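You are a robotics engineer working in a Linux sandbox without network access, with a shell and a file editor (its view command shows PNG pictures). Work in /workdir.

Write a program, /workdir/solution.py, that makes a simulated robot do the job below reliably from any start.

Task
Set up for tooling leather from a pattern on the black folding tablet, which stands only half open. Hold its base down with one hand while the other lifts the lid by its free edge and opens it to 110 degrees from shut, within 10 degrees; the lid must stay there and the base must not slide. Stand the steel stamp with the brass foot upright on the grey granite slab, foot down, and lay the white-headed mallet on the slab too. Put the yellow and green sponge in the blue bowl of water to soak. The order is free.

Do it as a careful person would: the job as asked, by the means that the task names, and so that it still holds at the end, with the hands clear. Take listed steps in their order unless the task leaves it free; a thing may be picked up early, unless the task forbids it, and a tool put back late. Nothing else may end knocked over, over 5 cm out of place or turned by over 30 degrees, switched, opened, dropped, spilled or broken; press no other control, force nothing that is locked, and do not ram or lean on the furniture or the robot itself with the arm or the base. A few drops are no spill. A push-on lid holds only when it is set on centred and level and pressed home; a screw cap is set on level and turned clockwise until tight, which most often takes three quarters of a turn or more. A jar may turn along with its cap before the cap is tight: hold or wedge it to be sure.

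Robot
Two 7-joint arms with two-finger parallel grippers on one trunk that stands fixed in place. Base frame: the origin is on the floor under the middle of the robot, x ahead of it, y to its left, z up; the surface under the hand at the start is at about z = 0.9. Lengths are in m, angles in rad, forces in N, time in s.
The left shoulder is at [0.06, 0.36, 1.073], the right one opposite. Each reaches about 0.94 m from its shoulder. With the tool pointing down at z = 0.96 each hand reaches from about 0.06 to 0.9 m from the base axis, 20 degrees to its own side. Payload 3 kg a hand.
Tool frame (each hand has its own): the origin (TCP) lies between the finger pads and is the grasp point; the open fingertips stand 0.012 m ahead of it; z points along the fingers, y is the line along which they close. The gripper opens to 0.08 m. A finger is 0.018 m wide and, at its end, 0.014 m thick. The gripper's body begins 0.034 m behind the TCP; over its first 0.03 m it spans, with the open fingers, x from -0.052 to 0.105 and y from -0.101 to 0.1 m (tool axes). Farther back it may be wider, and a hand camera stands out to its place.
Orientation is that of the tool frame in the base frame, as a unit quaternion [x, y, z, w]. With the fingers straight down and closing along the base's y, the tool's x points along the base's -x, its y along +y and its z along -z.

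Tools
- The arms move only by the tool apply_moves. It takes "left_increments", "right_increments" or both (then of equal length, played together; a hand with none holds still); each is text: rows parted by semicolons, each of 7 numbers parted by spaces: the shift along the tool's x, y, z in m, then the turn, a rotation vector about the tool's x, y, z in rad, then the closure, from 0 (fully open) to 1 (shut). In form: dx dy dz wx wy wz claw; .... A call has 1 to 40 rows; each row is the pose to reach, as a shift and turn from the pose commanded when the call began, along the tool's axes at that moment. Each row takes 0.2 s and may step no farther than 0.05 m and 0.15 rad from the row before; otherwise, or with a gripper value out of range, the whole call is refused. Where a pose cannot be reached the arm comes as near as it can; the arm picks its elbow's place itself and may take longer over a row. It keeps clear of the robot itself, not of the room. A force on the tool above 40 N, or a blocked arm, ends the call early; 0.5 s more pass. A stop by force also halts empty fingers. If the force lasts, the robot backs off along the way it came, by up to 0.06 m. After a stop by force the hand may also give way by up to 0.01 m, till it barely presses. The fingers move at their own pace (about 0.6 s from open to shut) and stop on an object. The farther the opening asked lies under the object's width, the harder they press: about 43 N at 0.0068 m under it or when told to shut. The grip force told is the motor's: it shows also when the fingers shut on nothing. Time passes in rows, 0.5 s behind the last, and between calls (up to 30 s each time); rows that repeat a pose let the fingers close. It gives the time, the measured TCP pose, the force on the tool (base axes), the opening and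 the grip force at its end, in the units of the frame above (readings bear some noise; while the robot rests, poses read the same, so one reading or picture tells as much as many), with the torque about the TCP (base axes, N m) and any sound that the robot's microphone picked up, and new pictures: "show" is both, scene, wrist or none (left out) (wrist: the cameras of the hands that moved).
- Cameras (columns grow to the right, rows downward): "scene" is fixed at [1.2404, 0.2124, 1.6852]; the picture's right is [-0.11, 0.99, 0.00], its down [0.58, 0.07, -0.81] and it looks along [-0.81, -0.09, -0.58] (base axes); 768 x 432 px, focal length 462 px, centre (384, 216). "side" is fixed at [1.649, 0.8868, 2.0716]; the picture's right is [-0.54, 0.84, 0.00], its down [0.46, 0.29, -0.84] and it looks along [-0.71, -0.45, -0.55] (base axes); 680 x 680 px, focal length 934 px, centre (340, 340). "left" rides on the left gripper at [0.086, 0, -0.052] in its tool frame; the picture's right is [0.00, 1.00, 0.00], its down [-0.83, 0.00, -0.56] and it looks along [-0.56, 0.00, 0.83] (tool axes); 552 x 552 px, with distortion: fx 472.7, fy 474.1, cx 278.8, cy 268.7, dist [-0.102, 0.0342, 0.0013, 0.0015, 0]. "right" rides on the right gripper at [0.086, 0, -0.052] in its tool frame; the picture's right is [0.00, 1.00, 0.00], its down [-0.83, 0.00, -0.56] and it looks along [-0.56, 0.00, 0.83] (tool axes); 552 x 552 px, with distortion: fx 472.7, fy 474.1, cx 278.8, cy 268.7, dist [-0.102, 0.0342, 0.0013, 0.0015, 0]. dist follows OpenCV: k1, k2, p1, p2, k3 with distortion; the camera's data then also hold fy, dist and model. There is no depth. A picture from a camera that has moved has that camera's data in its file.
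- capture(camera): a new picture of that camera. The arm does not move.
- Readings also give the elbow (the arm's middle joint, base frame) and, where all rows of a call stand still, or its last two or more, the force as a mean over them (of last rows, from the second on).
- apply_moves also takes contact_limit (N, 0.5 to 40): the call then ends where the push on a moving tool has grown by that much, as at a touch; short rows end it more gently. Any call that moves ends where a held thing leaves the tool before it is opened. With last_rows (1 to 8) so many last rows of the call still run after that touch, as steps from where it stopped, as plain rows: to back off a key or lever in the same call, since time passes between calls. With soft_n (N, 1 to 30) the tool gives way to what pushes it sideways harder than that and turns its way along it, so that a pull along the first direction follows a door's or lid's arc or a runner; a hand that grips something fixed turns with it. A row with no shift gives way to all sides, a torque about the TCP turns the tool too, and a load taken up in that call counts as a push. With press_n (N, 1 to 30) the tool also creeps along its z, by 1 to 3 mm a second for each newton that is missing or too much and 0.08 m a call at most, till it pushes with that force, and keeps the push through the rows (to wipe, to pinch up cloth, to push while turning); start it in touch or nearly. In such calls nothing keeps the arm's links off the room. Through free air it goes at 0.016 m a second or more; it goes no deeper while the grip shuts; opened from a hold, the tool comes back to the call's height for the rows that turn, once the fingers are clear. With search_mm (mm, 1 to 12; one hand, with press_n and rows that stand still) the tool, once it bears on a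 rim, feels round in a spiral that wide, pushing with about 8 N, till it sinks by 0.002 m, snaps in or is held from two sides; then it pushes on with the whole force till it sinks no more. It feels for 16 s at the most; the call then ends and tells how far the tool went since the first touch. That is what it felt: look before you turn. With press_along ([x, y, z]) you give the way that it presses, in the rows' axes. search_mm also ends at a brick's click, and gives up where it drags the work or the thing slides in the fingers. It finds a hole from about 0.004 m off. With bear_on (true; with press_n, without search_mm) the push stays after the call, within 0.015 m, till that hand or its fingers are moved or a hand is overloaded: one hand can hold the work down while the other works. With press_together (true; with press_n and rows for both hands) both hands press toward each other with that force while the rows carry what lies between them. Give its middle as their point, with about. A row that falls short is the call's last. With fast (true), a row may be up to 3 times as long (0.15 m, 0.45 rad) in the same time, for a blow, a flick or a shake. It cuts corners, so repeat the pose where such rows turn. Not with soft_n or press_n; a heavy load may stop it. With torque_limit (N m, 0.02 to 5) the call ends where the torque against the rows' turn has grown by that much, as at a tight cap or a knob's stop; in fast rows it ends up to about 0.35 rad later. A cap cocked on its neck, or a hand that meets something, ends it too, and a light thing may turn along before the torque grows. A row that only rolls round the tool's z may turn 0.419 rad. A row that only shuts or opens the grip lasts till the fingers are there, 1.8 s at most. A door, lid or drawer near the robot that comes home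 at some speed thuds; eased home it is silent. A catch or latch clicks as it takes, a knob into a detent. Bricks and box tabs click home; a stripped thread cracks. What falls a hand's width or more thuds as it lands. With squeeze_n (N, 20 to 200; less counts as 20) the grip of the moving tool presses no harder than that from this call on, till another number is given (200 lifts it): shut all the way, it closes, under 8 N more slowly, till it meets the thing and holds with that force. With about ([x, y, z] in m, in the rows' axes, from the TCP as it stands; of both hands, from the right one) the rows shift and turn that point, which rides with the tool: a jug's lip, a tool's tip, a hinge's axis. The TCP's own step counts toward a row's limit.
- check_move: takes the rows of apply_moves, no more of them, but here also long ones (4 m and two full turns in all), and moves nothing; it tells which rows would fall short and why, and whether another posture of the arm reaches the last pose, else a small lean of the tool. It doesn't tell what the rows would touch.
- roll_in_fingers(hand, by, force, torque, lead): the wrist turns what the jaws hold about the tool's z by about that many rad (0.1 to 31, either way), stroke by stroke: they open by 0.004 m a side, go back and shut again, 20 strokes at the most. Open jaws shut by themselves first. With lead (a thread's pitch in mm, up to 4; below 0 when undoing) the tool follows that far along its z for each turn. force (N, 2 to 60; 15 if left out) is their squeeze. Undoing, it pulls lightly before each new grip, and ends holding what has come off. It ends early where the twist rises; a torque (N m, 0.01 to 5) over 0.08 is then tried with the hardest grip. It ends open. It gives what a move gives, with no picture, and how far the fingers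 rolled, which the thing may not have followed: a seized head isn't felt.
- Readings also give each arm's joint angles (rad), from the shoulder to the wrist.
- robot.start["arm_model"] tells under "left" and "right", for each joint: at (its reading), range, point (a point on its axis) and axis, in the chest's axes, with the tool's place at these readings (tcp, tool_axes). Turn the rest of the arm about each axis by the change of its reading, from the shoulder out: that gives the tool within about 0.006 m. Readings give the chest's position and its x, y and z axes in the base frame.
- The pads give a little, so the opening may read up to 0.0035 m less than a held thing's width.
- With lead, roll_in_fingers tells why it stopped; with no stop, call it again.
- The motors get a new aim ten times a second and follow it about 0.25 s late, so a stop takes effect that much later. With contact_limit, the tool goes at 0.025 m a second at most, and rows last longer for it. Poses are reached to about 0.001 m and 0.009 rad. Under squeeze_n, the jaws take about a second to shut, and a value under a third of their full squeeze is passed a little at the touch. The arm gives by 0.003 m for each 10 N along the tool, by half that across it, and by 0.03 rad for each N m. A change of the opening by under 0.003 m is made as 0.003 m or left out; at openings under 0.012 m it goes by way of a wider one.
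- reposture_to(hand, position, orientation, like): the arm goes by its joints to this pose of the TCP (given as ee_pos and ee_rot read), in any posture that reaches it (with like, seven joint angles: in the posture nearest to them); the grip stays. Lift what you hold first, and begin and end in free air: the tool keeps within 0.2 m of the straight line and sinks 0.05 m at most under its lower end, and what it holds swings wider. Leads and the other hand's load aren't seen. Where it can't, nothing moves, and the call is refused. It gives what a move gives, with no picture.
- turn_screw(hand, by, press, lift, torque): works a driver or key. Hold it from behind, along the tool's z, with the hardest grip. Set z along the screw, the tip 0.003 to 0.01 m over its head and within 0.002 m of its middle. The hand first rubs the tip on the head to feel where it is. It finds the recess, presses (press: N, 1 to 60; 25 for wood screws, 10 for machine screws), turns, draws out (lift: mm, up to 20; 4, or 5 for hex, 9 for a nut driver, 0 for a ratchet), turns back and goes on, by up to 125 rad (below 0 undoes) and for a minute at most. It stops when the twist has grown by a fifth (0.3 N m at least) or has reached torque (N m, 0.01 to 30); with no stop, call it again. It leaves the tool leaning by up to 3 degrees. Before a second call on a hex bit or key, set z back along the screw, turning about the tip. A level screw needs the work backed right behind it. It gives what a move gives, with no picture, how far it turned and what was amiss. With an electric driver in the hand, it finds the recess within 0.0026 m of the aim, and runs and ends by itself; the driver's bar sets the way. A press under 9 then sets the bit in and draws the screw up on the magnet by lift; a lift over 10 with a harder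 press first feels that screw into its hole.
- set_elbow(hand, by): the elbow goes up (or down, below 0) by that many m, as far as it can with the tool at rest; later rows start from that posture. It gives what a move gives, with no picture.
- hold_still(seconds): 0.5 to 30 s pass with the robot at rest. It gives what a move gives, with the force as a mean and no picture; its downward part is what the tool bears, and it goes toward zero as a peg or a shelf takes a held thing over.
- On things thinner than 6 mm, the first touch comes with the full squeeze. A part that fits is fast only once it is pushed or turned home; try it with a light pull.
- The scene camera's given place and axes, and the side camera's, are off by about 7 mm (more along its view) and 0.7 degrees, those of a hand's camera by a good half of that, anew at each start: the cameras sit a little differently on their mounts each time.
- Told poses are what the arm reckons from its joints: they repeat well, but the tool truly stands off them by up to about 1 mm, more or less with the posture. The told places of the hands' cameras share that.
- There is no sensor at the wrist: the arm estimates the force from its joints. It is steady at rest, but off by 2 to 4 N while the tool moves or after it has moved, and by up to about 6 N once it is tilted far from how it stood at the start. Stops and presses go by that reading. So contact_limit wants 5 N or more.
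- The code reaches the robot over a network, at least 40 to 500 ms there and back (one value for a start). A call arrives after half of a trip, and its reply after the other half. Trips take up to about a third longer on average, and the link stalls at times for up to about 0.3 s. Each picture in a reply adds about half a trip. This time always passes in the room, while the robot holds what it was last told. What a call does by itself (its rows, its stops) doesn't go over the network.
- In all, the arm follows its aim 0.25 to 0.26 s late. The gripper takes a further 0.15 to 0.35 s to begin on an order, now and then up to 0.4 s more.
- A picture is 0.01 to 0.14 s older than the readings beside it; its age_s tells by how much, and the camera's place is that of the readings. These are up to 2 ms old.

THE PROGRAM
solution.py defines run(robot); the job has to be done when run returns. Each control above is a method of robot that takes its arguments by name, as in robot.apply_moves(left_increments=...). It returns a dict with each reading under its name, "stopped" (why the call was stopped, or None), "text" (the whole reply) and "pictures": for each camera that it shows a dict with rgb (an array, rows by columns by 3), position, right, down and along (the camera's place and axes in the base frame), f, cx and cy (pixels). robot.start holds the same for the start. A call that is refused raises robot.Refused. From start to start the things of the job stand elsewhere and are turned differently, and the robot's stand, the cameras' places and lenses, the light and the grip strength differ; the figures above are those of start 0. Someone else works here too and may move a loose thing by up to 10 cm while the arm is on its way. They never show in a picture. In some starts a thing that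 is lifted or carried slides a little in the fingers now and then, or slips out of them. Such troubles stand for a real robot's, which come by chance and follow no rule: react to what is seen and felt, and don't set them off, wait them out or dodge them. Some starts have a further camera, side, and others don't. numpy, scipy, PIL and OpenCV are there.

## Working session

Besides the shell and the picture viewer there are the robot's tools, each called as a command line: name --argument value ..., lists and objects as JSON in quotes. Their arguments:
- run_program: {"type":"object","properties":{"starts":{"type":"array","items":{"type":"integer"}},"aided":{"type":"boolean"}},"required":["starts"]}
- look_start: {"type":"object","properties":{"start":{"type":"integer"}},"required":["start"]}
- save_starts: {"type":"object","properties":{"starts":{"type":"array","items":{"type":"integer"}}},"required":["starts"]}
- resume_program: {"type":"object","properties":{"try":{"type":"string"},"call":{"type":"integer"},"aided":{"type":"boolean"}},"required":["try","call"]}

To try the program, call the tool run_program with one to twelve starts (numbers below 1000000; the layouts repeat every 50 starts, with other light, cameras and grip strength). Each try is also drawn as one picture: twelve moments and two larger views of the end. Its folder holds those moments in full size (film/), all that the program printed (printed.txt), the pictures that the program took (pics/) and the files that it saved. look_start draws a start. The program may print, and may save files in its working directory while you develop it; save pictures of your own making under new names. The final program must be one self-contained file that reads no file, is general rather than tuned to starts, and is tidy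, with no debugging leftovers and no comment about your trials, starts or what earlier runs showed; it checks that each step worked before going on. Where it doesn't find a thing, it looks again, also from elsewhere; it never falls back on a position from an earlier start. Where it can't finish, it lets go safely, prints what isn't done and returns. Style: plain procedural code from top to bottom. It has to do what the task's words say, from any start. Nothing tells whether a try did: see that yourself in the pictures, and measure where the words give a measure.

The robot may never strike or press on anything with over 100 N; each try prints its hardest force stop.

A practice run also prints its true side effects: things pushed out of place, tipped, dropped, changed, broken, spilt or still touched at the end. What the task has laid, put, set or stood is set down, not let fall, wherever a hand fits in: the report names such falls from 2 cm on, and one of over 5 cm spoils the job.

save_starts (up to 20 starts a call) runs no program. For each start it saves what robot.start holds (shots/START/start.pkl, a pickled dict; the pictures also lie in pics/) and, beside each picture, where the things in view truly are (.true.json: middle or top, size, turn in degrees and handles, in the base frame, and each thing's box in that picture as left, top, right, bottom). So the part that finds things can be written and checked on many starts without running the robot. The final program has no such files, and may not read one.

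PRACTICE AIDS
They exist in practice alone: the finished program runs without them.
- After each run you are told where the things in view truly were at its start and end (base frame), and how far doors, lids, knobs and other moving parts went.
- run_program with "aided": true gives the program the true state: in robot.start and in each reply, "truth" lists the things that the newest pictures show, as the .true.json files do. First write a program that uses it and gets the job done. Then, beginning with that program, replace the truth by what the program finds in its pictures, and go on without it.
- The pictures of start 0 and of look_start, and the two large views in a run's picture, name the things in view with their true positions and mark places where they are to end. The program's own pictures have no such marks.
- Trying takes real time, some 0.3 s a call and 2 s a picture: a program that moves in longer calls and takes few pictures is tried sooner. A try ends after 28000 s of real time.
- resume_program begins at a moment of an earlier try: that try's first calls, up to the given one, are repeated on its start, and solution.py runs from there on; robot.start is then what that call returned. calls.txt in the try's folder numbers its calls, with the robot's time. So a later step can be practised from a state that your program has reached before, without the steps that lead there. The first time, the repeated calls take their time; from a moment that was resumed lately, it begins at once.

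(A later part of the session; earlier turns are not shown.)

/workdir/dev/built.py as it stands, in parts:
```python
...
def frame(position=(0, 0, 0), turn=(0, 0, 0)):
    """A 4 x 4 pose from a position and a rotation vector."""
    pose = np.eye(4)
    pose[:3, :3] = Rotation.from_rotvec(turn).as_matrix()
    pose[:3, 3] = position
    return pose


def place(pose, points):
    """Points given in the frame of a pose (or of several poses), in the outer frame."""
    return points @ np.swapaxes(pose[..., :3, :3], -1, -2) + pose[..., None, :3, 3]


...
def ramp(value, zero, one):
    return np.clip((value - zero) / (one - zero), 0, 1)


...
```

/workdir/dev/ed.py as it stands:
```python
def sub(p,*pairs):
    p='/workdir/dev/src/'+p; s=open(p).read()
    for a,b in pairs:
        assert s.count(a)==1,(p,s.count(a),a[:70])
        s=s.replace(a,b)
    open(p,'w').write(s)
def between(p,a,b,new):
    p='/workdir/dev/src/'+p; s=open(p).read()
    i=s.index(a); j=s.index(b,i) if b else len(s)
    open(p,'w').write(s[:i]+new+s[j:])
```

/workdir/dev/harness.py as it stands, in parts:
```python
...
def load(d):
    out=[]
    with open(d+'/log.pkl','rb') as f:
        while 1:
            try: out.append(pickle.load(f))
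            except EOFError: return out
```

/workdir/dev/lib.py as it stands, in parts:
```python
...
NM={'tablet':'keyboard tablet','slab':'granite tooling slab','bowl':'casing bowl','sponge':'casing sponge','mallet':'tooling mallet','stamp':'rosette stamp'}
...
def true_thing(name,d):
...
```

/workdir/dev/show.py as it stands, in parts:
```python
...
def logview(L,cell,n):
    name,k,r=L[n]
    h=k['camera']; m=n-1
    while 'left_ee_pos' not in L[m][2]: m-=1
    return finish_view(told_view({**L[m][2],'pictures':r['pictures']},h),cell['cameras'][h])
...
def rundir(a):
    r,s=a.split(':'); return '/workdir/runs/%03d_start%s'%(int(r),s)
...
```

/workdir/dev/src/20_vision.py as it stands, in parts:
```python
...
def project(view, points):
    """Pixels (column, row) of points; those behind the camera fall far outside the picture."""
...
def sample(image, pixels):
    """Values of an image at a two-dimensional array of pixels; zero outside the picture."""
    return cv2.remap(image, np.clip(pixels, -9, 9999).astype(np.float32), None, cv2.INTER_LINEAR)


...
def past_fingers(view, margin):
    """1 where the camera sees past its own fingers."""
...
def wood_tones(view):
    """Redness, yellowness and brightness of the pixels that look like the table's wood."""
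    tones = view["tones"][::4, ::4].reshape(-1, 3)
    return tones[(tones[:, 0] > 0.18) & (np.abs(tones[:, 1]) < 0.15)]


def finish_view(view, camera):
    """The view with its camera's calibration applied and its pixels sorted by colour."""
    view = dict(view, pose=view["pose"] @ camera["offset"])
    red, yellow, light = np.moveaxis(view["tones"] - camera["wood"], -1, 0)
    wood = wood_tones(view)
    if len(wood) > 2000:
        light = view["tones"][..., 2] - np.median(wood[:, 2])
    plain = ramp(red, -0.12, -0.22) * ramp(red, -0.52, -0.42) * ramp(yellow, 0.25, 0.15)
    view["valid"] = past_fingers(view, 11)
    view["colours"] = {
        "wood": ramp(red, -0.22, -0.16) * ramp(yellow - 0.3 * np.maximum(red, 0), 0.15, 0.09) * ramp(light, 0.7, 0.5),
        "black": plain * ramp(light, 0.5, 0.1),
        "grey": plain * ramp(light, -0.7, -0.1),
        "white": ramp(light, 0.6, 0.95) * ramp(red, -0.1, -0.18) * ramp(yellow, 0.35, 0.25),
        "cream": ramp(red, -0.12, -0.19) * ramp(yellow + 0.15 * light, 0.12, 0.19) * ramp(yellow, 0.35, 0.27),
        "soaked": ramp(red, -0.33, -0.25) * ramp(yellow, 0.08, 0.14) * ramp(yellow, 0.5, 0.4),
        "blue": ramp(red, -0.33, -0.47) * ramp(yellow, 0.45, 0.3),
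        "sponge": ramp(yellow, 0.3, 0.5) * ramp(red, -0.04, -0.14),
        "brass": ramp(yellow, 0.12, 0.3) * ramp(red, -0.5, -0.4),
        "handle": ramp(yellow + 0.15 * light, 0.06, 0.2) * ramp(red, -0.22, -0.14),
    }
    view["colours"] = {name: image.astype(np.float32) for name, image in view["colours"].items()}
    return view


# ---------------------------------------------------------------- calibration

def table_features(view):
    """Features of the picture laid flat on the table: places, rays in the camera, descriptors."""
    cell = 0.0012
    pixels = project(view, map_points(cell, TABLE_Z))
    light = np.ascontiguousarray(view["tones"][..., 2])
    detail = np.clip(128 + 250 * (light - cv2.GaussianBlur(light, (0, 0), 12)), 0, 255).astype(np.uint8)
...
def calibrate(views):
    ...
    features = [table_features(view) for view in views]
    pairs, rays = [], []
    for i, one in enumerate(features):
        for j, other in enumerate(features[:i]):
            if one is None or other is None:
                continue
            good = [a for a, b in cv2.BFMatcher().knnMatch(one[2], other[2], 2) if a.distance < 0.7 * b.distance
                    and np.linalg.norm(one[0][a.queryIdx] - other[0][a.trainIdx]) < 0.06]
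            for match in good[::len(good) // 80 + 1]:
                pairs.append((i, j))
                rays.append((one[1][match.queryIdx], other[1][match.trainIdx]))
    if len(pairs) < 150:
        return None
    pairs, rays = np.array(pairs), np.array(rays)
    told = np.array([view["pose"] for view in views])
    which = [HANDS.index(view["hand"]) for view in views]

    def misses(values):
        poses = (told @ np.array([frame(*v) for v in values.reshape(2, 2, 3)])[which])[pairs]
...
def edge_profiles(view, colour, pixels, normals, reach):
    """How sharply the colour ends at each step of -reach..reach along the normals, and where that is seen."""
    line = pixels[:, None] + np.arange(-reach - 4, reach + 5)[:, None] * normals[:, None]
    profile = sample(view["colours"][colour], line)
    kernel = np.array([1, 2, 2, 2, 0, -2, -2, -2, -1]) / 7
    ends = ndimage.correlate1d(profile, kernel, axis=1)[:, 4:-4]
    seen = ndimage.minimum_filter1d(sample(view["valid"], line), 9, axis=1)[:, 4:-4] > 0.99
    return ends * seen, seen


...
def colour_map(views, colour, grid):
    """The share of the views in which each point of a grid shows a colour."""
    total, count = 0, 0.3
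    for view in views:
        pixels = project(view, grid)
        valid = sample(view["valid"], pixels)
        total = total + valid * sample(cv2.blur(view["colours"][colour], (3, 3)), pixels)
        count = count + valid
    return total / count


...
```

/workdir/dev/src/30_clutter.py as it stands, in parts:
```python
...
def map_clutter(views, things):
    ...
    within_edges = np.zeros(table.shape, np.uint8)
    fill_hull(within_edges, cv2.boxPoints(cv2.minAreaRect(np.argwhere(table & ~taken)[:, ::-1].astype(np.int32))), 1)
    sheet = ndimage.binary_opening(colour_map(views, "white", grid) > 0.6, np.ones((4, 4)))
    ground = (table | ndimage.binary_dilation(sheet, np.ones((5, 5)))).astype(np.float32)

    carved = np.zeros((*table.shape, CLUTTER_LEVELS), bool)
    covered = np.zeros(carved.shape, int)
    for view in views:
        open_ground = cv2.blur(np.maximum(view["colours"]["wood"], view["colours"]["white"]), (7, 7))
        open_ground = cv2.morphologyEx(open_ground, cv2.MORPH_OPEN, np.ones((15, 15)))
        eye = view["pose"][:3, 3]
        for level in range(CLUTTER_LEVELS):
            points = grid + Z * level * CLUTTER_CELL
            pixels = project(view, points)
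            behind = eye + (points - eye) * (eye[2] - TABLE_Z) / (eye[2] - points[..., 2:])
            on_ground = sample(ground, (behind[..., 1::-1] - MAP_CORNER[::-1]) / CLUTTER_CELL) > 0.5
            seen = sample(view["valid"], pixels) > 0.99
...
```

```bash
cd /workdir; cat dev/src/70_tablet.py dev/src/80_job.py; cat dev/show.py dev/lib.py dev/ed.py dev/tr.sh dev/harness.py
```

```text
# ---------------------------------------------------------------- the tablet

LID_GOAL = np.radians(110)
LID_OPENING = 0.05
PALM_REST = np.array([0.089, 0.104, 0.012])


def lid_grasps():
    """Tool poses on the lid's free edge, in the lid's frame, and what speaks against each."""
    options = [(along, flip, lean) for along in (-0.08, -0.04, 0, 0.04, 0.08) for flip in (0, np.pi)
               for lean in np.radians([-18, -9, 0, 9, 18])]
    square = frame(turn=-Y * np.pi / 2) @ frame(turn=Z * np.pi / 2)
    poses = [frame((LID_LENGTH - 0.007, along, 0), Z * lean) @ square @ frame(turn=Z * flip) for along, flip, lean in options]
    return np.array(poses), np.array([120 * along ** 2 + 3 * lean ** 2 for along, _, lean in options])


def palm_presses():
    """Tool poses with the shut fingertips on a bare corner of the palm rest, in the tablet's frame."""
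    poses, costs = [], []
    for side in (-1, 1):
        leans = [(0, 0)] + [(tilt, toward) for tilt in np.radians([15, 30]) for toward in np.radians([-45, 0, 45, 90, 135])]
        for tilt, toward in leans:
            outward = np.array([np.cos(toward), side * np.sin(toward), 0])
            for yaw in np.radians(np.arange(0, 360, 30)):
                pose = aim_poses(np.array([0, 0, 0, *(tilt * np.cross(Z, outward))[:2], yaw]))
                tips = place(pose, np.array([[x, y, 0.012] for x in (-0.008, 0.008) for y in (-0.012, 0.012)]))
                low = tips[np.argmin(tips[:, 2])] if tilt else tips.mean(axis=0)
                pose[:3, 3] = PALM_REST * [1, side, 1] - [*(low + tips.mean(axis=0))[:2] / 2, low[2]]
                poses.append(pose)
                costs.append(2.5 * tilt ** 2)
    return np.array(poses), np.array(costs)


def with_lid(cell, angle):
    return dict(cell, things={**cell["things"], "tablet": dict(cell["things"]["tablet"], lid=angle)})


def plan_opening(cell):
    """A way to open the lid (another one after trouble): cost, the lid's hand, its grasp, the other hand's press."""
    tablet = cell["things"]["tablet"]
    grips, grip_costs = lid_grasps()
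    presses, press_costs = palm_presses()
    plans = []
    for hand in HANDS:
        holder = OTHER[hand]
        aims = aims_for(cell, holder, tablet["pose"] @ presses)
        holding, trail = rehearse(cell, holder, np.stack([backed(aims, 0.07), aims], axis=1), 0.0,
                                  touched=("tablet",))
        holding += press_costs
        stances = best_few(holding, 120)
        if not len(stances):
            continue
        holder_bulk = arm_bulk(cell["arms"][holder], trail[stances, -1])
        lifting, swept = grip_costs.copy(), []
        for angle in np.linspace(tablet["lid"], LID_GOAL + 0.04, 4):
            aims = aims_for(cell, hand, tablet["pose"] @ lid_frame(angle) @ grips)
            costs, trail = rehearse(with_lid(cell, angle), hand, np.stack([backed(aims, 0.06), aims], axis=1),
                                    LID_OPENING)
            lifting += costs / 2
            swept += [trail[:, 0], trail[:, -1]]
        swept = np.stack(swept, axis=1)
        lifting[np.abs(np.diff(swept, axis=1)).max(axis=(1, 2)) > 1.5] = np.inf
        for k in best_few(lifting, 25):
            gap = gap_between(holder_bulk, arm_bulk(cell["arms"][hand], swept[k]))
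            costs = np.where(gap > 0.02, lifting[k] + holding[stances] + 4 * ramp(gap, 0.09, 0.0) ** 2, np.inf)
            plans.append((costs.min(), hand, grips[k], presses[stances[np.argmin(costs)]]))
    plans = sorted((plan for plan in plans if np.isfinite(plan[0])), key=lambda plan: plan[0])
    return plans[min(cell["troubles"]["tablet"] ** 2, len(plans) - 1)] if plans else (np.inf,)


def hold_base(cell, holder, press):
    """Set the shut fingertips on the palm rest and keep pressing."""
    aim = aims_for(cell, holder, cell["things"]["tablet"]["pose"] @ press)
    follow(cell, holder, [raised(aim, 0.012)], 0.25)
    if not feel_down(cell, holder, aim[2], 0.008):
        raise RuntimeError("the tablet's base was not felt")
    tool = tool_pose(cell["reading"], holder)
    play(cell, {holder: np.array([tool] * 8)}, press_n=25, press_along=(-tool[2, :3]).round(4).tolist(), bear_on=True)


def swing_lid(cell, hand, grip):
    """Pinch the lid's free edge and lead it round the hinge."""
    tablet = cell["things"]["tablet"]
    follow(cell, hand, [aims_for(cell, hand, tablet["pose"] @ lid_frame(tablet["lid"]) @ grip)], 0.2, contact_limit=10)
    set_opening(cell, hand, 0.0, squeeze_n=20)
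    try:
        cell["reading"] = cell["robot"].hold_still(seconds=0.6)
        if not 0.003 < cell["reading"][hand + "_gripper_width"] < 0.02:
            raise RuntimeError("the fingers missed the lid")
        on_lid = np.linalg.inv(tablet["pose"] @ lid_frame(tablet["lid"])) @ tool_pose(cell["reading"], hand)
        angles = np.linspace(tablet["lid"], LID_GOAL, int(abs(LID_GOAL - tablet["lid"]) / 0.03) + 2)[1:]
        stopped = play(cell, {hand: np.array([tablet["pose"] @ lid_frame(angle) @ on_lid for angle in angles])})
        edge = place(np.linalg.inv(tablet["pose"]), tool_pose(cell["reading"], hand)[None, :3, 3])[0] - HINGE
        tablet["lid"] = np.arctan2(edge[2], edge[0])
        if stopped:
            raise RuntimeError(f"the lid did not swing freely: {stopped}")
    finally:
        set_opening(cell, hand, LID_OPENING)


def open_lid(cell, plan):
    """Hold the base down with one hand and swing the lid open with the other."""
    hand, grip, press = plan
    holder = OTHER[hand]
    planned = cell["things"]["tablet"]
    cell["opening"].update({holder: 0.0, hand: LID_OPENING})
    travel(cell, holder, backed(aims_for(cell, holder, planned["pose"] @ press), 0.07))
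    travel(cell, hand, backed(aims_for(cell, hand, planned["pose"] @ lid_frame(planned["lid"]) @ grip), 0.06))
    views = [look(cell, each) for each in HANDS]
    if not confirm(cell, views, "tablet") or shift_of(cell["things"]["tablet"], planned) > 0.008:
        raise RuntimeError("the tablet is no longer where it was")
    hold_base(cell, holder, press)
    swing_lid(cell, hand, grip)
    for each in (hand, holder):
        follow(cell, each, [backed(aim_now(cell, each), 0.06)], 0.4)


# ---------------------------------------------------------------- the job

STEPS = {"mallet": "the mallet is not on the slab", "stamp": "the stamp does not stand on the slab",
         "sponge": "the sponge is not in the bowl", "tablet": "the tablet is not open to 110 degrees"}
MOST_TROUBLES = 6


def is_known(cell, name):
    return name in cell["things"] and GOAL.get(name, name) in cell["things"]


def is_done(cell, name):
    if not is_known(cell, name) or {name, GOAL.get(name)} & cell["doubts"]:
        return False
    thing = cell["things"][name]
    pose = thing["pose"]
    if name == "tablet":
        return abs(thing["lid"] - LID_GOAL) < np.radians(5)
    if name == "sponge":
        return thing.get("wet", False)
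    return slab_margin(cell, name, pose) > 0.005 and pose[2, 3] > SLAB_TOP - 0.01 and (name == "mallet" or pose[2, 2] > 0.95)


def next_step(cell):
    """The first step still to do that has room enough, or else the least cramped: its name and plan."""
    best = (np.inf, None, None)
    for name in sorted(STEPS, key=lambda name: cell["troubles"][name] // 3):
        if is_known(cell, name) and not is_done(cell, name) and cell["troubles"][name] < MOST_TROUBLES and best[0] > 5:
            cost, *plan = plan_opening(cell) if name == "tablet" else choose_transfer(cell, name)
            best = min(best, (cost, name, plan), key=lambda step: step[0])
    return best[1:]


def get_clear(cell):
    """Set down whatever is held, draw the hands back from what is near them and park them."""
    if cell["held"]:
        put_aside(cell)
    by_height = sorted(HANDS, key=lambda hand: -aim_now(cell, hand)[2])
    for hand in by_height:
        if gap_to_things(cell, aim_now(cell, hand)[:3]) < 0.04:
            follow(cell, hand, [backed(aim_now(cell, hand), 0.06)], 0.3)
    for hand in by_height:
        park(cell, hand)


def inspect(cell):
    """Look at every thing afresh; any that is not where it was is in doubt."""
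    views = overview(cell)
    cell["doubts"] |= {name for name in list(cell["things"]) if not confirm(cell, views, name)}


def run(robot):
    cell = {"robot": robot, "reading": robot.start, "things": {}, "doubts": set(), "held": None,
            "arms": {hand: read_arm(robot.start, hand) for hand in HANDS},
            "opening": dict.fromkeys(HANDS, FULL_OPENING),
            "relays": dict.fromkeys(GOAL, 0), "troubles": dict.fromkeys([*PARTS, None], 0)}
    survey(cell)
    inspected = False
    for _ in range(35 if cell["things"] else 0):
        name = None
        try:
            get_clear(cell)
            doubts = [name for name in PARTS if name in cell["doubts"] and cell["troubles"][name] < MOST_TROUBLES]
            if doubts:
                name = doubts[0]
                find_again(cell, name, nearest_hand(cell, name))
                cell["doubts"].remove(name)
                continue
            name, plan = next_step(cell)
            if name is None and inspected:
                break
            inspected = name is None
            if name is None:
                inspect(cell)
            elif name == "tablet":
                open_lid(cell, plan)
            else:
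                transfer(cell, name, plan)
        except (RuntimeError, robot.Refused) as trouble:
            print(trouble)
            cell["troubles"][name] += 1
            cell["doubts"] |= {name} - {None}
    for name, complaint in STEPS.items():
        if not is_done(cell, name):
            print("Not done:", complaint)
# show.py RUNDIR call [call...] : overlay the fits of the trace on the pictures taken at these calls (rgb + colour class)
from lib import *
import re,ast
def logview(L,cell,n):
    name,k,r=L[n]
    h=k['camera']; m=n-1
    while 'left_ee_pos' not in L[m][2]: m-=1
    return finish_view(told_view({**L[m][2],'pictures':r['pictures']},h),cell['cameras'][h])
def fits(d):
    out={}
    for l in open(d+'/trace.txt'):
        m=re.search(r'<(?:refine|search) #(\d+) <(\w+) ([-\d.]+) P(\[.*?\])(\[.*?\])(?: L([\d.]+))?>',l)
        if m:
            t={'name':m[2],'score':float(m[3]),'pose':frame(ast.literal_eval(m[4]),np.radians(ast.literal_eval(m[5])))}
            if m[6]: t['lid']=np.radians(float(m[6]))
            out.setdefault(int(m[1]),[]).append(t)
    return out
def rundir(a):
    r,s=a.split(':'); return '/workdir/runs/%03d_start%s'%(int(r),s)
if __name__=='__main__':
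    ims=[]; args=sys.argv[1:]; col=False
    for a in args:
        if a=='-c': col=True; continue
        if ':' in a:
            d=rundir(a); L=load(d); cell=pickle.load(open(d+'/cell.pkl','rb')); F=fits(d); continue
        n=int(a)
        while L[n][0]!='capture': n+=1
        v=logview(L,cell,n); T=F.get(n) or next((F[m] for m in range(n,n+9) if m in F),[])
        im=draw(v,T); cv2.putText(im,'%s %s'%(a,' '.join('%.2f'%t['score'] for t in T)),(5,20),0,0.6,(0,255,255),2); ims.append(im)
        if col and T:
            cs=list(dict.fromkeys(p['colour'] for p in PARTS[T[0]['name']] if p['colour']))
            c=np.zeros_like(im)
            for i,x in enumerate(cs): c[...,[0,1][i%2]]=v['colours'][x]*255
            if len(cs)==1: c[...,1]=c[...,0]
            for t in T:
                for k,s,p,nn in outline(v,t):
                    for q in p: cv2.circle(c,tuple(np.round(q*8).astype(int)),10,(0,0,255),-1,cv2.LINE_AA,3)
            ims.append(c)
    cv2.imwrite('/workdir/dev/m.png',montage(ims,4 if len(ims)>6 or len(ims)==4 else 3,w=400 if len(ims)>6 or len(ims)==4 else 500))
import glob,sys
_src=''.join(open(f).read() for f in sorted(glob.glob('/workdir/dev/src/*.py')))
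open('/workdir/dev/built.py','w').write(_src)
from built import *
from harness import load
from truth import truth,start
from mont import montage
import time,pickle,os
np.set_printoptions(precision=4,suppress=True,linewidth=170)
NM={'tablet':'keyboard tablet','slab':'granite tooling slab','bowl':'casing bowl','sponge':'casing sponge','mallet':'tooling mallet','stamp':'rosette stamp'}
SS=(0,2,3,4,10,15,17,24,27,28,33,43)
def true_thing(name,d):
    t=d[NM[name]]; c=np.array(t.get('centre') or t['top'])*[1,1,0]+[0,0,0.9]
    if name=='sponge':
        k=np.array(t['corners']); e=k[1]-k[0]; 
        if np.linalg.norm(e[:2])<0.075: e=k[2]-k[1]
        yaw=np.arctan2(e[1],e[0])
    else: yaw=np.radians(t['yaw'])
    if name=='tablet':
        l=d['tablet lid']; return {'name':name,'pose':frame(c,Z*(yaw+np.pi/2)),'lid':np.radians(l['now'])}
    if name=='mallet': c=c+0.1073*np.array([np.cos(yaw),np.sin(yaw),0]); yaw+=np.pi
    return {'name':name,'pose':frame(c,Z*yaw)@RESTS[name][0]}
def err(th,tr):
    per={'slab':180,'sponge':180,'bowl':1e-6,'stamp':1e-6}.get(th['name'],360)
    d=(th['pose'][:3,3]-tr['pose'][:3,3])*1000; a=(np.degrees(heading(th['pose'])-heading(tr['pose']))+per/2)%per-per/2
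    return '%s %.2f(%+.1f %+.1f'%(th['name'][:3],th['score'],d[0],d[1])+(' %+.1f'%a if per>1 else '')+(' L%.1f'%np.degrees(th['lid']) if 'lid' in th else '')+')'
def survey_views(d,n=7):
    L=load(d)[:n]; V=[told_view(r,h) for _,_,r in L for h in HANDS if h in r.get('pictures',{})]
    f=d+'/cams.pkl'
    if not os.path.exists(f): pickle.dump(calibrate(V),open(f,'wb'))
    cams=pickle.load(open(f,'rb'))
    return [finish_view(v,cams[v['hand']]) for v in V],cams
def draw(v,things,colour=None):
    im=v['rgb'][:,:,::-1].copy() if colour is None else cv2.cvtColor((v['colours'][colour]*255).astype(np.uint8),cv2.COLOR_GRAY2BGR)
    im[cv2.morphologyEx(v['valid'],cv2.MORPH_GRADIENT,np.ones((2,2)))>0]=(255,0,255)
    for t in things:
        if 'pose' in t:
            for k,s,p,n in outline(v,t):
                for q in p: cv2.circle(im,tuple(np.round(q*8).astype(int)),8,(0,255,0) if colour is None else (0,0,255),-1,cv2.LINE_AA,3)
    return im
def sub(p,*pairs):
    p='/workdir/dev/src/'+p; s=open(p).read()
    for a,b in pairs:
        assert s.count(a)==1,(p,s.count(a),a[:70])
        s=s.replace(a,b)
    open(p,'w').write(s)
def between(p,a,b,new):
    p='/workdir/dev/src/'+p; s=open(p).read()
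    i=s.index(a); j=s.index(b,i) if b else len(s)
    open(p,'w').write(s[:i]+new+s[j:])
#!/bin/bash
# tr.sh RUN:START [from-call [to-call]] : compact trace
d=$(printf "/workdir/runs/%03d_start%s" ${1%:*} ${1#*:})
python3 - $d ${2:-0} ${3:-9999} <<'P'
import sys,re
n=0
for l in open(sys.argv[1]+'/trace.txt'):
    if l.startswith('Traceback'): break
    m=re.search(r'#(\d+)',l); n=int(m[1]) if m else n
    if int(sys.argv[2])<=n<=int(sys.argv[3]) and '>travel' not in l:
        print(re.sub(r'^( +)',lambda m:' '*(len(m[1])//2),l.rstrip()).replace(', ',',').replace(' None','').replace('RuntimeError','')[:170])
P
import pickle,time
class Rec:
    def __init__(s,robot):
        s._r=robot; s.start=robot.start; s.Refused=robot.Refused; s._f=open('log.pkl','wb'); s.n=0
        pickle.dump(('start',{},robot.start),s._f); s._f.flush()
    def __getattr__(s,name):
        fn=getattr(s._r,name)
        def call(**k):
            s.n+=1
            r=fn(**k); pickle.dump((name,k,r),s._f); s._f.flush(); return r
        return call
def load(d):
    out=[]
    with open(d+'/log.pkl','rb') as f:
        while 1:
            try: out.append(pickle.load(f))
            except EOFError: return out
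```

```bash
cd /workdir; for s in 2 3 5 6 7 8 9 10 15; do echo "== $s"; grep -B2 "^ *!pick\|^ *!open_lid" runs/008_start$s/trace.txt | grep refine | sed 's/^ *//' | cut -c1-120 | head -5; done; du -sh runs/*|tail -15; df -h /workdir | tail -1
```

```text
== 2
<refine #41 <mallet 0.00 P[0.6301, -0.252, 0.925][-2.2, 2.5, 82.0]>  
<refine #63 <mallet 0.00 P[0.6301, -0.2523, 0.925][-2.2, 2.5, 82.0]>  
<refine #85 <mallet 0.00 P[0.6299, -0.2523, 0.925][-2.2, 2.5, 81.9]>  
== 3
<refine #145 <mallet 0.00 P[0.5877, -0.2387, 0.925][-2.3, 2.4, 88.5]>  
<refine #166 <mallet 0.00 P[0.5877, -0.2392, 0.925][-2.3, 2.4, 88.6]>  
<refine #188 <mallet 0.00 P[0.5877, -0.2389, 0.925][-2.3, 2.4, 88.5]>  
<refine #209 <mallet 0.00 P[0.5878, -0.2398, 0.925][-2.3, 2.4, 88.6]>  
<refine #231 <mallet 0.00 P[0.588, -0.2391, 0.925][-2.3, 2.4, 88.6]>  
== 5
<refine #95 <sponge 0.54 P[0.3072, -0.3485, 0.916][0.0, 0.0, 93.7]>  
<refine #118 <sponge 0.53 P[0.3073, -0.3485, 0.916][0.0, 0.0, 93.8]>  
<refine #141 <sponge 0.53 P[0.3071, -0.3487, 0.916][0.0, 0.0, 93.8]>  
== 6
<refine #67 <stamp 0.51 P[0.318, 0.2663, 0.9][0.0, 0.0, 13.0]>  
<refine #88 <stamp 0.51 P[0.3177, 0.2662, 0.9][0.0, 0.0, -1.3]>  
<refine #109 <stamp 0.49 P[0.3178, 0.2663, 0.9][0.0, 0.0, -3.7]>  
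<refine #204 <stamp 0.51 P[0.318, 0.2663, 0.9][0.0, 0.0, -0.7]>  
<refine #225 <stamp 0.51 P[0.3178, 0.2662, 0.9][0.0, 0.0, -0.5]>  
== 7
<refine #67 <stamp 0.51 P[0.2779, 0.1723, 0.9][0.0, 0.0, 0.9]>  
<refine #89 <stamp 0.51 P[0.2779, 0.1726, 0.9][0.0, 0.0, 4.8]>  
<refine #112 <stamp 0.52 P[0.2782, 0.1725, 0.9][0.0, 0.0, 4.8]>  
<refine #134 <sponge 0.35 P[0.3486, -0.3106, 0.916][0.0, 0.0, 152.2]>  
<refine #155 <sponge 0.35 P[0.349, -0.3109, 0.916][0.0, 0.0, 152.2]>  
== 8
<refine #41 <mallet 0.52 P[0.6735, -0.0798, 0.925][3.0, 2.0, -113.6]>  
<refine #154 <stamp 0.18 P[0.591, -0.6994, 0.917][116.6, 30.4, -106.0]>  
<refine #244 <stamp 0.37 P[0.5922, -0.5042, 0.917][117.0, 29.7, -106.4]>  
<refine #262 <stamp 0.16 P[0.8022, -0.4328, 0.9][0.0, 0.0, 1.9]>  
<refine #314 <stamp 0.50 P[0.3725, -0.4778, 0.917][-74.1, 72.7, 67.4]>  
== 9
<refine #92 <stamp 0.52 P[0.342, 0.1041, 0.9][0.0, 0.0, -2.7]>  
<refine #111 <stamp 0.51 P[0.3419, 0.1039, 0.9][0.0, 0.0, -5.3]>  
<refine #131 <stamp 0.51 P[0.342, 0.104, 0.9][0.0, 0.0, -2.0]>  
<refine #221 <stamp 0.53 P[0.3419, 0.1035, 0.9][0.0, 0.0, -4.8]>  
<refine #240 <stamp 0.54 P[0.3418, 0.1035, 0.9][0.0, 0.0, -6.3]>  
== 10
== 15
<refine #40 <stamp 0.47 P[0.3831, 0.3453, 0.9][0.0, 0.0, 0.0]>  
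<refine #58 <stamp 0.49 P[0.3833, 0.3451, 0.9][0.0, 0.0, -0.2]>  
<refine #75 <stamp 0.50 P[0.3835, 0.345, 0.9][0.0, 0.0, -2.4]>  
<refine #125 <tablet 0.98 P[0.4923, -0.1644, 0.9][0.0, 0.0, 123.2] L62.4>  
<refine #148 <tablet 0.98 P[0.4939, -0.1672, 0.9][0.0, 0.0, 123.3] L61.7>  
134M	runs/007_start17
72M	runs/007_start2
79M	runs/007_start3
87M	runs/008_start10
27M	runs/008_start14
227M	runs/008_start15
98M	runs/008_start2
113M	runs/008_start3
151M	runs/008_start5
112M	runs/008_start6
126M	runs/008_start7
151M	runs/008_start8
119M	runs/008_start9
8.2M	runs/009_start8
7.4M	runs/010_start5
/dev/vda        252G  4.0G   78G   5% /
```

```bash
cd /workdir/dev; python show.py -c 8:2 41 8:6 67 8:15 40 8:5 95 8:7 134 8:8 41
```

```text
(no output)
```

View /workdir/dev/m.png

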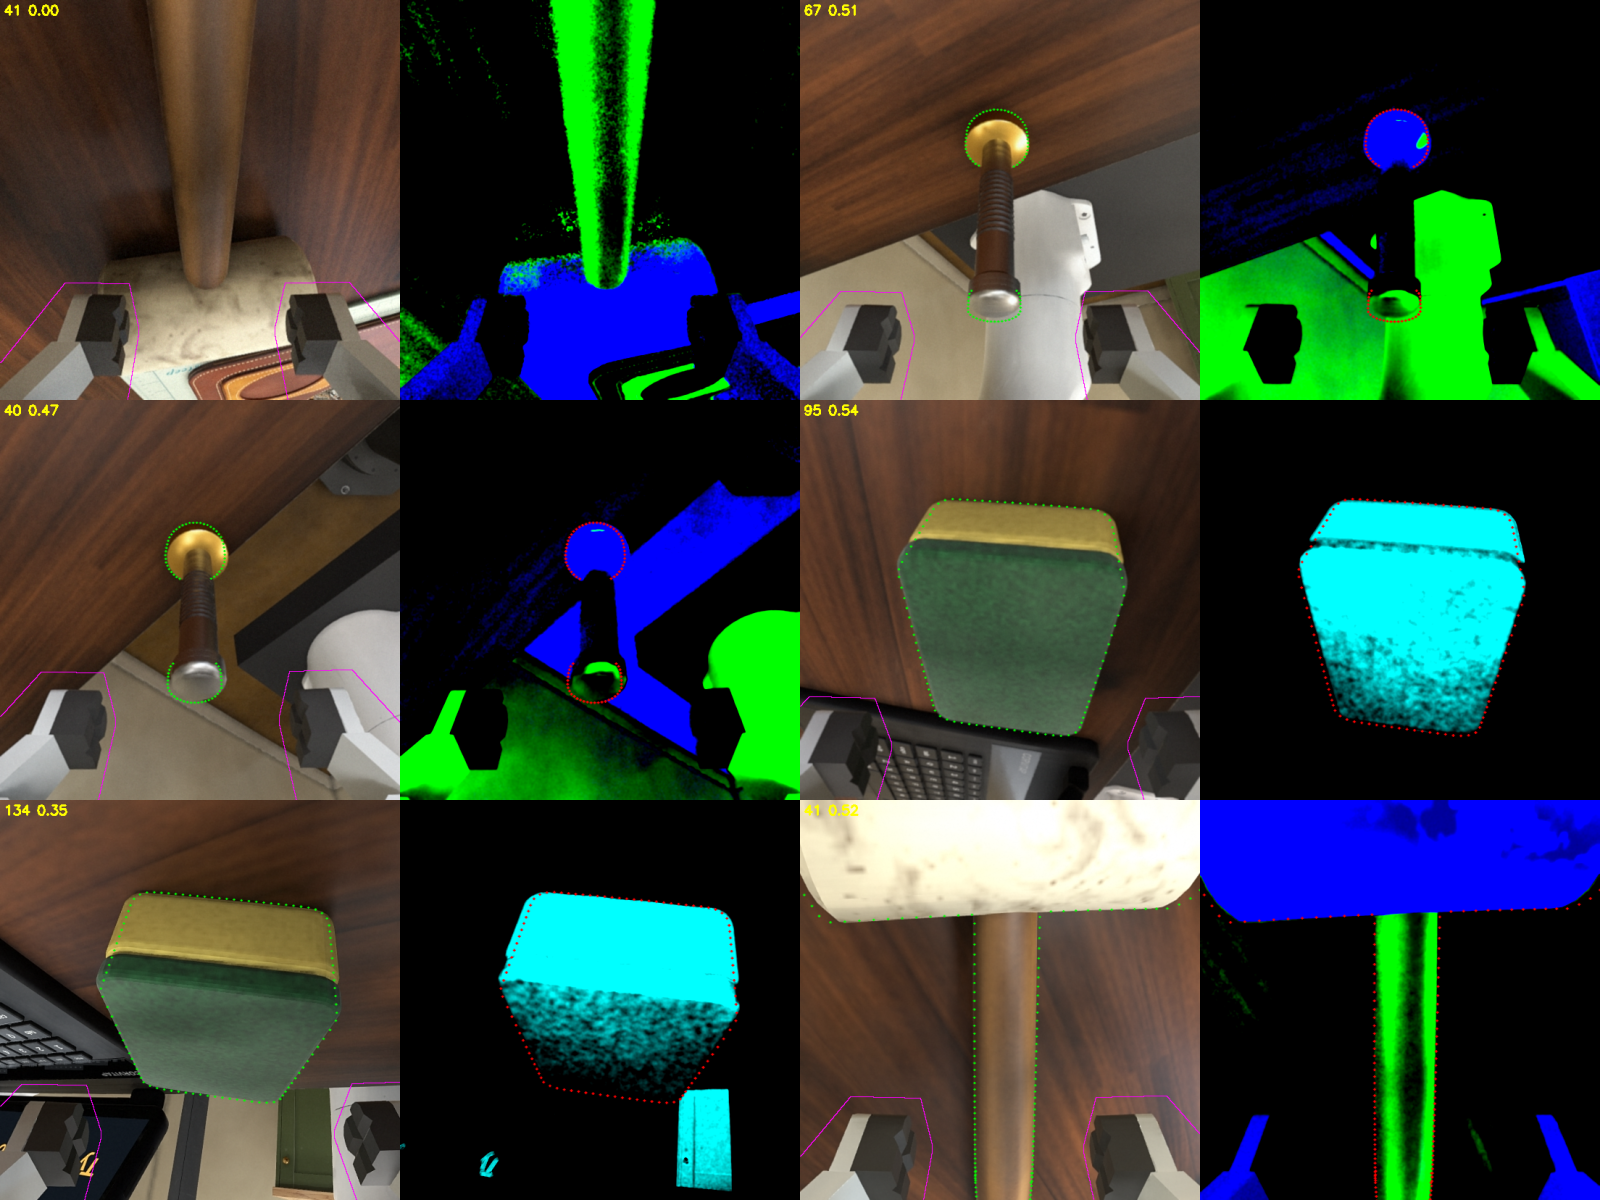

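```bash
cd /workdir; tail -5 runs/008_start14/trace.txt | cut -c1-200; tail -4 runs/008_start14/calls.txt | cut -c1-200; cat runs/008_start14/printed.txt | tail; ls runs/008_start14; free -m; python - <<'P'
import sys; sys.path.insert(0,'dev')
from harness import load
L=load('runs/008_start14'); print(len(L)); 
for n,k,r in L[-4:]: print(n,{a:(b if len(str(b))<80 else '...') for a,b in k.items()}, r.get('text','')[:300].replace('\n',' | '))
print([t for t in L[3][2].get('truth',[])][:3])
P
```

```text
  <search #30 <sponge 1.00 P[0.4067, -0.6139, 0.916][0.0, 0.0, 104.3]>  
  <search #30 <mallet 0.95 P[0.775, -0.2002, 0.925][-4.8, 0.0, 179.8]>  
  <search #30 <stamp 1.00 P[0.3544, 0.2229, 0.9][0.0, 0.0, -3.1]>  
>get_clear #30 t=37.4 
  >travel #30 t=37.4  left [0.38, 0.52, 1.3, -0.0, 0.0, 0.0]
28 36.1 s capture
29 37.4 s hold_still
30 37.5 s capture
31 60.6 s apply_moves
calls.txt
film
film.png
log.pkl
pics
printed.txt
solution.py
trace.txt
               total        used        free      shared  buff/cache   available
Mem:            3984         337        3048          13         821        3647
Swap:              0           0           0
31
hold_still {'seconds': 0.5} time: 35.9 | left_ee_pos: [0.3308, 0.0999, 1.3699] | left_ee_rot: [-0.001, 0.985, 0.0, -0.172] | left_wrist_force: [-1.0, 1.4, -0.7] | left_mean force: [-1.08, 1.32, -0.74] | left_torque: [-0.06, -0.07, 0.22] | left_gripper_width: 0.08 | left_grip_force: 0.1 | left_joint angles: [0.799, -0.262, -0.136, 1.546, 0.209
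capture {'camera': 'left'} taken
hold_still {'seconds': 0.5} time: 37.4 | left_ee_pos: [0.3308, 0.0999, 1.3699] | left_ee_rot: [-0.001, 0.985, 0.0, -0.172] | left_wrist_force: [-1.0, 1.3, -0.9] | left_mean force: [-1.13, 1.32, -0.82] | left_torque: [-0.06, -0.06, 0.21] | left_gripper_width: 0.08 | left_grip_force: 0.1 | left_joint angles: [0.799, -0.262, -0.136, 1.546, 0.209
capture {'camera': 'right'} taken
[{'name': 'keyboard tablet', 'centre': [0.4, -0.1, 0.913], 'size': [0.28, 0.219, 0.026], 'yaw': -90.0, 'tilt': 0, 'foot_top_z': [0.9, 0.925]}, {'name': 'tablet lid', 'centre': [0.359, -0.1, 1.02], 'handles': [[0.416, -0.1, 1.118]], 'moves': 'turns', 'axis': [0.0, -1.0, 0.0], 'pivot': [0.301, -0.1, 0.921], 'now': 59.8, 'shut_open': [0.0, 126.0]}, {'name': 'rosette stamp', 'centre': [0.354, 0.223, 0.949], 'size': [0.034, 0.034, 0.099], 'yaw': 52.0, 'tilt': 0, 'foot_top_z': [0.9, 0.999]}]
```

```bash
cd /workdir/dev
python - <<'P'
from ed import *
between('20_vision.py','def finish_view(','# ---------------------------------------------------------------- calibration','''def finish_view(view, camera):
    """The view with its camera's calibration applied and its tones taken against the table's wood."""
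    wood = wood_tones(view)
    light = np.median(wood[:, 2]) if len(wood) > 2000 else camera["wood"][2]
    return dict(view, pose=view["pose"] @ camera["offset"], valid=past_fingers(view, 11),
                tones=view["tones"] - np.float32([*camera["wood"][:2], light]))


def colourless(red, yellow):
    return ramp(red, -0.12, -0.22) * ramp(red, -0.52, -0.42) * ramp(yellow, 0.25, 0.15)


# How well tones (redness, yellowness, lightness) match each colour, from 0 to 1.
COLOURS = {
    "wood": lambda r, y, l: ramp(r, -0.22, -0.16) * ramp(y - 0.3 * np.maximum(r, 0), 0.15, 0.09) * ramp(l, 0.7, 0.5),
    "black": lambda r, y, l: colourless(r, y) * ramp(l, 0.5, 0.1),
    "grey": lambda r, y, l: colourless(r, y) * ramp(l, -0.7, -0.1),
    "white": lambda r, y, l: ramp(l, 0.6, 0.95) * ramp(r, -0.1, -0.18) * ramp(y, 0.35, 0.25),
    "cream": lambda r, y, l: ramp(r, -0.12, -0.19) * ramp(y + 0.15 * l, 0.12, 0.19) * ramp(y, 0.35, 0.27),
    "soaked": lambda r, y, l: ramp(r, -0.33, -0.25) * ramp(y, 0.08, 0.14) * ramp(y, 0.5, 0.4),
    "blue": lambda r, y, l: ramp(r, -0.33, -0.47) * ramp(y, 0.45, 0.3),
    "sponge": lambda r, y, l: ramp(y, 0.3, 0.5) * ramp(r, -0.04, -0.14),
    "brass": lambda r, y, l: ramp(y, 0.12, 0.3) * ramp(r, -0.5, -0.4),
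    "handle": lambda r, y, l: ramp(y + 0.15 * l, 0.06, 0.2) * ramp(r, -0.22, -0.14),
}


def match(colour, tones):
    return COLOURS[colour](*np.moveaxis(tones, -1, 0))


''')
sub('20_vision.py',('profile = sample(view["colours"][colour], line)','profile = match(colour, sample(view["tones"], line))'),
 ('valid * sample(cv2.blur(view["colours"][colour], (3, 3)), pixels)','valid * match(colour, sample(view["tones"], pixels))'),
 ('for match in good[::len(good) // 80 + 1]:','for pair in good[::len(good) // 80 + 1]:'),
 ('(one[1][match.queryIdx], other[1][match.trainIdx])','(one[1][pair.queryIdx], other[1][pair.trainIdx])'))
sub('30_clutter.py',('np.maximum(view["colours"]["wood"], view["colours"]["white"])','np.maximum(match("wood", view["tones"]), match("white", view["tones"]))'))
P
sed -i "s/(v\['colours'\]\[colour\]\*255)/(match(colour,v['tones'])*255)/" lib.py; sed -i "s/v\['colours'\]\[x\]\*255/match(x,v['tones'])*255/" show.py
cat > close.py <<'P'
# collect close-range looks (pick / open_lid / after set_down) with truth -> close.pkl
from show import *
def collect(runs):
    out=[]
    for a in runs:
        d=rundir(a)
        if not os.path.exists(d+'/cell.pkl'): continue
        L=load(d); cell=pickle.load(open(d+'/cell.pkl','rb')); seen=set()
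        lines=open(d+'/trace.txt').read().split('\n'); ctx=None
        for l in lines:
            m=re.match(r' *>(\w+)',l)
            if m and m[1]!='travel': ctx=m[1]
            m=re.match(r'( *)<refine #(\d+) <(\w+) ([-\d.]+) P(\[.*?\])(\[.*?\])(?: L([\d.]+))?>',l)
            if m and ctx in('pick','open_lid') and len(m[1])==(4 if ctx=='pick' else 2):
                n=int(m[2]); name=m[3]; r=L[n][2]
                if L[n][0]!='capture': continue
                t={'name':name,'pose':frame(ast.literal_eval(m[5]),np.radians(ast.literal_eval(m[6])))}
                if m[7]: t['lid']=np.radians(float(m[7]))
                T={x['name']:x for k in range(n+1) for x in L[k][2].get('truth',[])}
                try: tr=true_thing(name,T)
                except Exception as e: tr=None
                V=[logview(L,cell,k) for k in ([n] if ctx=='pick' else [n-2,n])]
                key=(name,tuple(np.round(V[-1]['tool'][:3,3]/0.01)))
                if key in seen: continue
                seen.add(key)
                for v in V: v['tones']=v['tones'].astype(np.float16); v['valid']=v['valid'].astype(np.uint8)
                out.append(dict(id='%s#%d'%(a,n),views=V,thing=t,true=tr,score=float(m[4]),raw=T.get(NM[name])))
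    return out
def dataset(f='/workdir/dev/close.pkl'):
    for e in pickle.load(open(f,'rb')):
        yield dict(e,views=[dict(v,tones=v['tones'].astype(np.float32),valid=v['valid'].astype(np.float32)) for v in e['views']])
if __name__=='__main__':
    D=collect(sys.argv[1:]); pickle.dump(D,open('/workdir/dev/close.pkl','wb')); print(len(D))
P
python close.py 7:0 7:2 7:3 7:17 8:2 8:3 8:5 8:6 8:7 8:8 8:9 8:10 8:15
cat > t6.py <<'P'
from close import *
for e in dataset():
    if e['thing']['name']!=sys.argv[1]: continue
    v=e['views'][0]; t=e['true'] or e['thing']
    if sys.argv[1]=='sponge':
        P=place(t['pose'],np.array([[x,y,0.016] for x in np.linspace(-.04,.04,20) for y in np.linspace(-.026,.026,10)]))[None]
    elif sys.argv[1]=='mallet':
        P=place(t['pose'],np.array([[x,y,0.008] for x in np.linspace(.04,.14,20) for y in np.linspace(-.006,.006,10)]))[None]
    px=project(v,P); ok=sample(v['valid'],px)>.99; T=sample(v['tones'],px)[ok]
    if len(T): print(e['id'],e['score'],np.percentile(T,[5,50,95],axis=0).T.round(2).tolist())
P
python t6.py sponge
```

```text
128
7:0#110 0.94 [[-0.87, -0.76, -0.68], [0.52, 0.63, 0.78], [0.28, 0.39, 0.53]]
7:0#113 0.82 [[-0.82, -0.69, -0.6], [0.42, 0.52, 0.7], [0.31, 0.44, 0.62]]
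7:0#149 1.0 [[-0.88, -0.8, -0.72], [0.55, 0.67, 0.8], [0.26, 0.4, 0.47]]
7:0#152 0.83 [[-0.83, -0.72, -0.63], [0.42, 0.56, 0.75], [0.21, 0.36, 0.47]]
7:2#116 0.97 [[-0.9, -0.8, -0.7], [0.56, 0.69, 0.81], [0.32, 0.46, 0.57]]
7:2#119 0.9 [[-0.86, -0.72, -0.61], [0.45, 0.58, 0.74], [0.28, 0.4, 0.51]]
7:3#60 0.96 [[-0.9, -0.81, -0.73], [0.57, 0.69, 0.8], [0.33, 0.48, 0.57]]
7:3#63 0.9 [[-0.87, -0.75, -0.66], [0.47, 0.61, 0.76], [0.25, 0.43, 0.64]]
7:3#88 0.99 [[-0.9, -0.81, -0.72], [0.54, 0.66, 0.77], [0.26, 0.41, 0.56]]
7:3#91 0.83 [[-0.85, -0.73, -0.64], [0.41, 0.56, 0.71], [0.27, 0.39, 0.55]]
7:17#105 0.95 [[-0.9, -0.82, -0.73], [0.59, 0.72, 0.84], [0.28, 0.4, 0.53]]
7:17#108 0.89 [[-0.87, -0.75, -0.66], [0.48, 0.63, 0.8], [0.23, 0.38, 0.56]]
7:17#131 0.96 [[-0.88, -0.81, -0.72], [0.57, 0.69, 0.82], [0.21, 0.52, 0.67]]
7:17#134 0.88 [[-0.86, -0.75, -0.66], [0.47, 0.62, 0.78], [0.26, 0.5, 0.75]]
8:2#131 0.97 [[-0.89, -0.79, -0.69], [0.56, 0.66, 0.8], [0.29, 0.44, 0.56]]
8:2#134 0.9 [[-0.86, -0.71, -0.61], [0.44, 0.56, 0.74], [0.28, 0.4, 0.5]]
8:2#158 0.99 [[-0.9, -0.8, -0.71], [0.55, 0.67, 0.8], [0.36, 0.47, 0.56]]
8:2#161 0.97 [[-0.87, -0.74, -0.63], [0.46, 0.59, 0.76], [0.3, 0.42, 0.51]]
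8:3#62 0.98 [[-0.89, -0.81, -0.73], [0.57, 0.68, 0.79], [0.31, 0.47, 0.58]]
8:3#65 0.94 [[-0.85, -0.74, -0.65], [0.46, 0.59, 0.73], [0.27, 0.44, 0.65]]
8:3#90 0.99 [[-0.86, -0.77, -0.68], [0.47, 0.59, 0.74], [0.36, 0.65, 0.74]]
8:3#93 0.56 [[-0.79, -0.67, -0.6], [0.35, 0.46, 0.64], [0.32, 0.68, 0.87]]
8:5#92 0.96 [[-0.87, -0.78, -0.69], [0.46, 0.59, 0.72], [0.43, 0.54, 0.64]]
8:5#95 0.54 [[-0.8, -0.69, -0.6], [0.35, 0.46, 0.62], [0.4, 0.55, 0.68]]
8:5#141 0.53 [[-0.8, -0.69, -0.6], [0.35, 0.46, 0.62], [0.42, 0.55, 0.69]]
8:5#182 0.99 [[-0.92, -0.82, -0.73], [0.52, 0.64, 0.77], [0.27, 0.39, 0.53]]
8:5#185 0.77 [[-0.88, -0.75, -0.66], [0.4, 0.53, 0.71], [0.4, 0.54, 0.78]]
8:6#126 0.95 [[-0.91, -0.82, -0.74], [0.59, 0.71, 0.82], [0.26, 0.38, 0.51]]
8:6#129 0.88 [[-0.87, -0.77, -0.66], [0.5, 0.63, 0.77], [0.25, 0.36, 0.49]]
8:6#152 0.99 [[-0.9, -0.82, -0.74], [0.56, 0.68, 0.8], [0.21, 0.43, 0.61]]
8:6#155 0.95 [[-0.87, -0.75, -0.66], [0.46, 0.59, 0.76], [0.12, 0.42, 0.74]]
8:7#131 0.73 [[-0.71, -0.62, -0.56], [0.36, 0.45, 0.58], [0.4, 0.51, 0.67]]
8:7#134 0.35 [[-0.61, -0.53, -0.49], [0.27, 0.33, 0.43], [0.37, 0.54, 0.7]]
8:7#155 0.35 [[-0.61, -0.53, -0.49], [0.27, 0.33, 0.44], [0.38, 0.55, 0.71]]
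8:7#269 1.0 [[-0.91, -0.82, -0.73], [0.56, 0.69, 0.81], [0.22, 0.45, 0.55]]
8:7#272 0.96 [[-0.87, -0.76, -0.66], [0.44, 0.6, 0.76], [0.18, 0.42, 0.65]]
8:8#171 0.97 [[-0.91, -0.8, -0.71], [0.57, 0.69, 0.81], [0.29, 0.44, 0.6]]
8:8#174 0.93 [[-0.87, -0.73, -0.63], [0.46, 0.58, 0.75], [0.26, 0.4, 0.55]]
8:8#198 0.99 [[-0.87, -0.78, -0.68], [0.48, 0.61, 0.74], [0.22, 0.52, 0.64]]
8:8#201 0.57 [[-0.79, -0.68, -0.6], [0.35, 0.46, 0.64], [0.24, 0.65, 0.83]]
8:9#147 0.96 [[-0.88, -0.8, -0.72], [0.59, 0.7, 0.81], [0.26, 0.47, 0.58]]
8:9#150 0.91 [[-0.86, -0.74, -0.65], [0.49, 0.63, 0.78], [0.32, 0.47, 0.66]]
8:9#173 1.0 [[-0.89, -0.81, -0.73], [0.54, 0.66, 0.79], [0.2, 0.38, 0.53]]
8:9#176 0.93 [[-0.85, -0.74, -0.65], [0.43, 0.58, 0.75], [0.19, 0.36, 0.57]]
8:10#118 0.95 [[-0.86, -0.77, -0.68], [0.54, 0.65, 0.79], [0.29, 0.41, 0.48]]
8:10#121 0.82 [[-0.82, -0.68, -0.6], [0.42, 0.54, 0.72], [0.27, 0.39, 0.52]]
8:15#92 0.97 [[-0.89, -0.81, -0.73], [0.57, 0.69, 0.8], [0.37, 0.46, 0.57]]
8:15#95 0.9 [[-0.86, -0.76, -0.66], [0.46, 0.61, 0.76], [0.35, 0.5, 0.64]]
```

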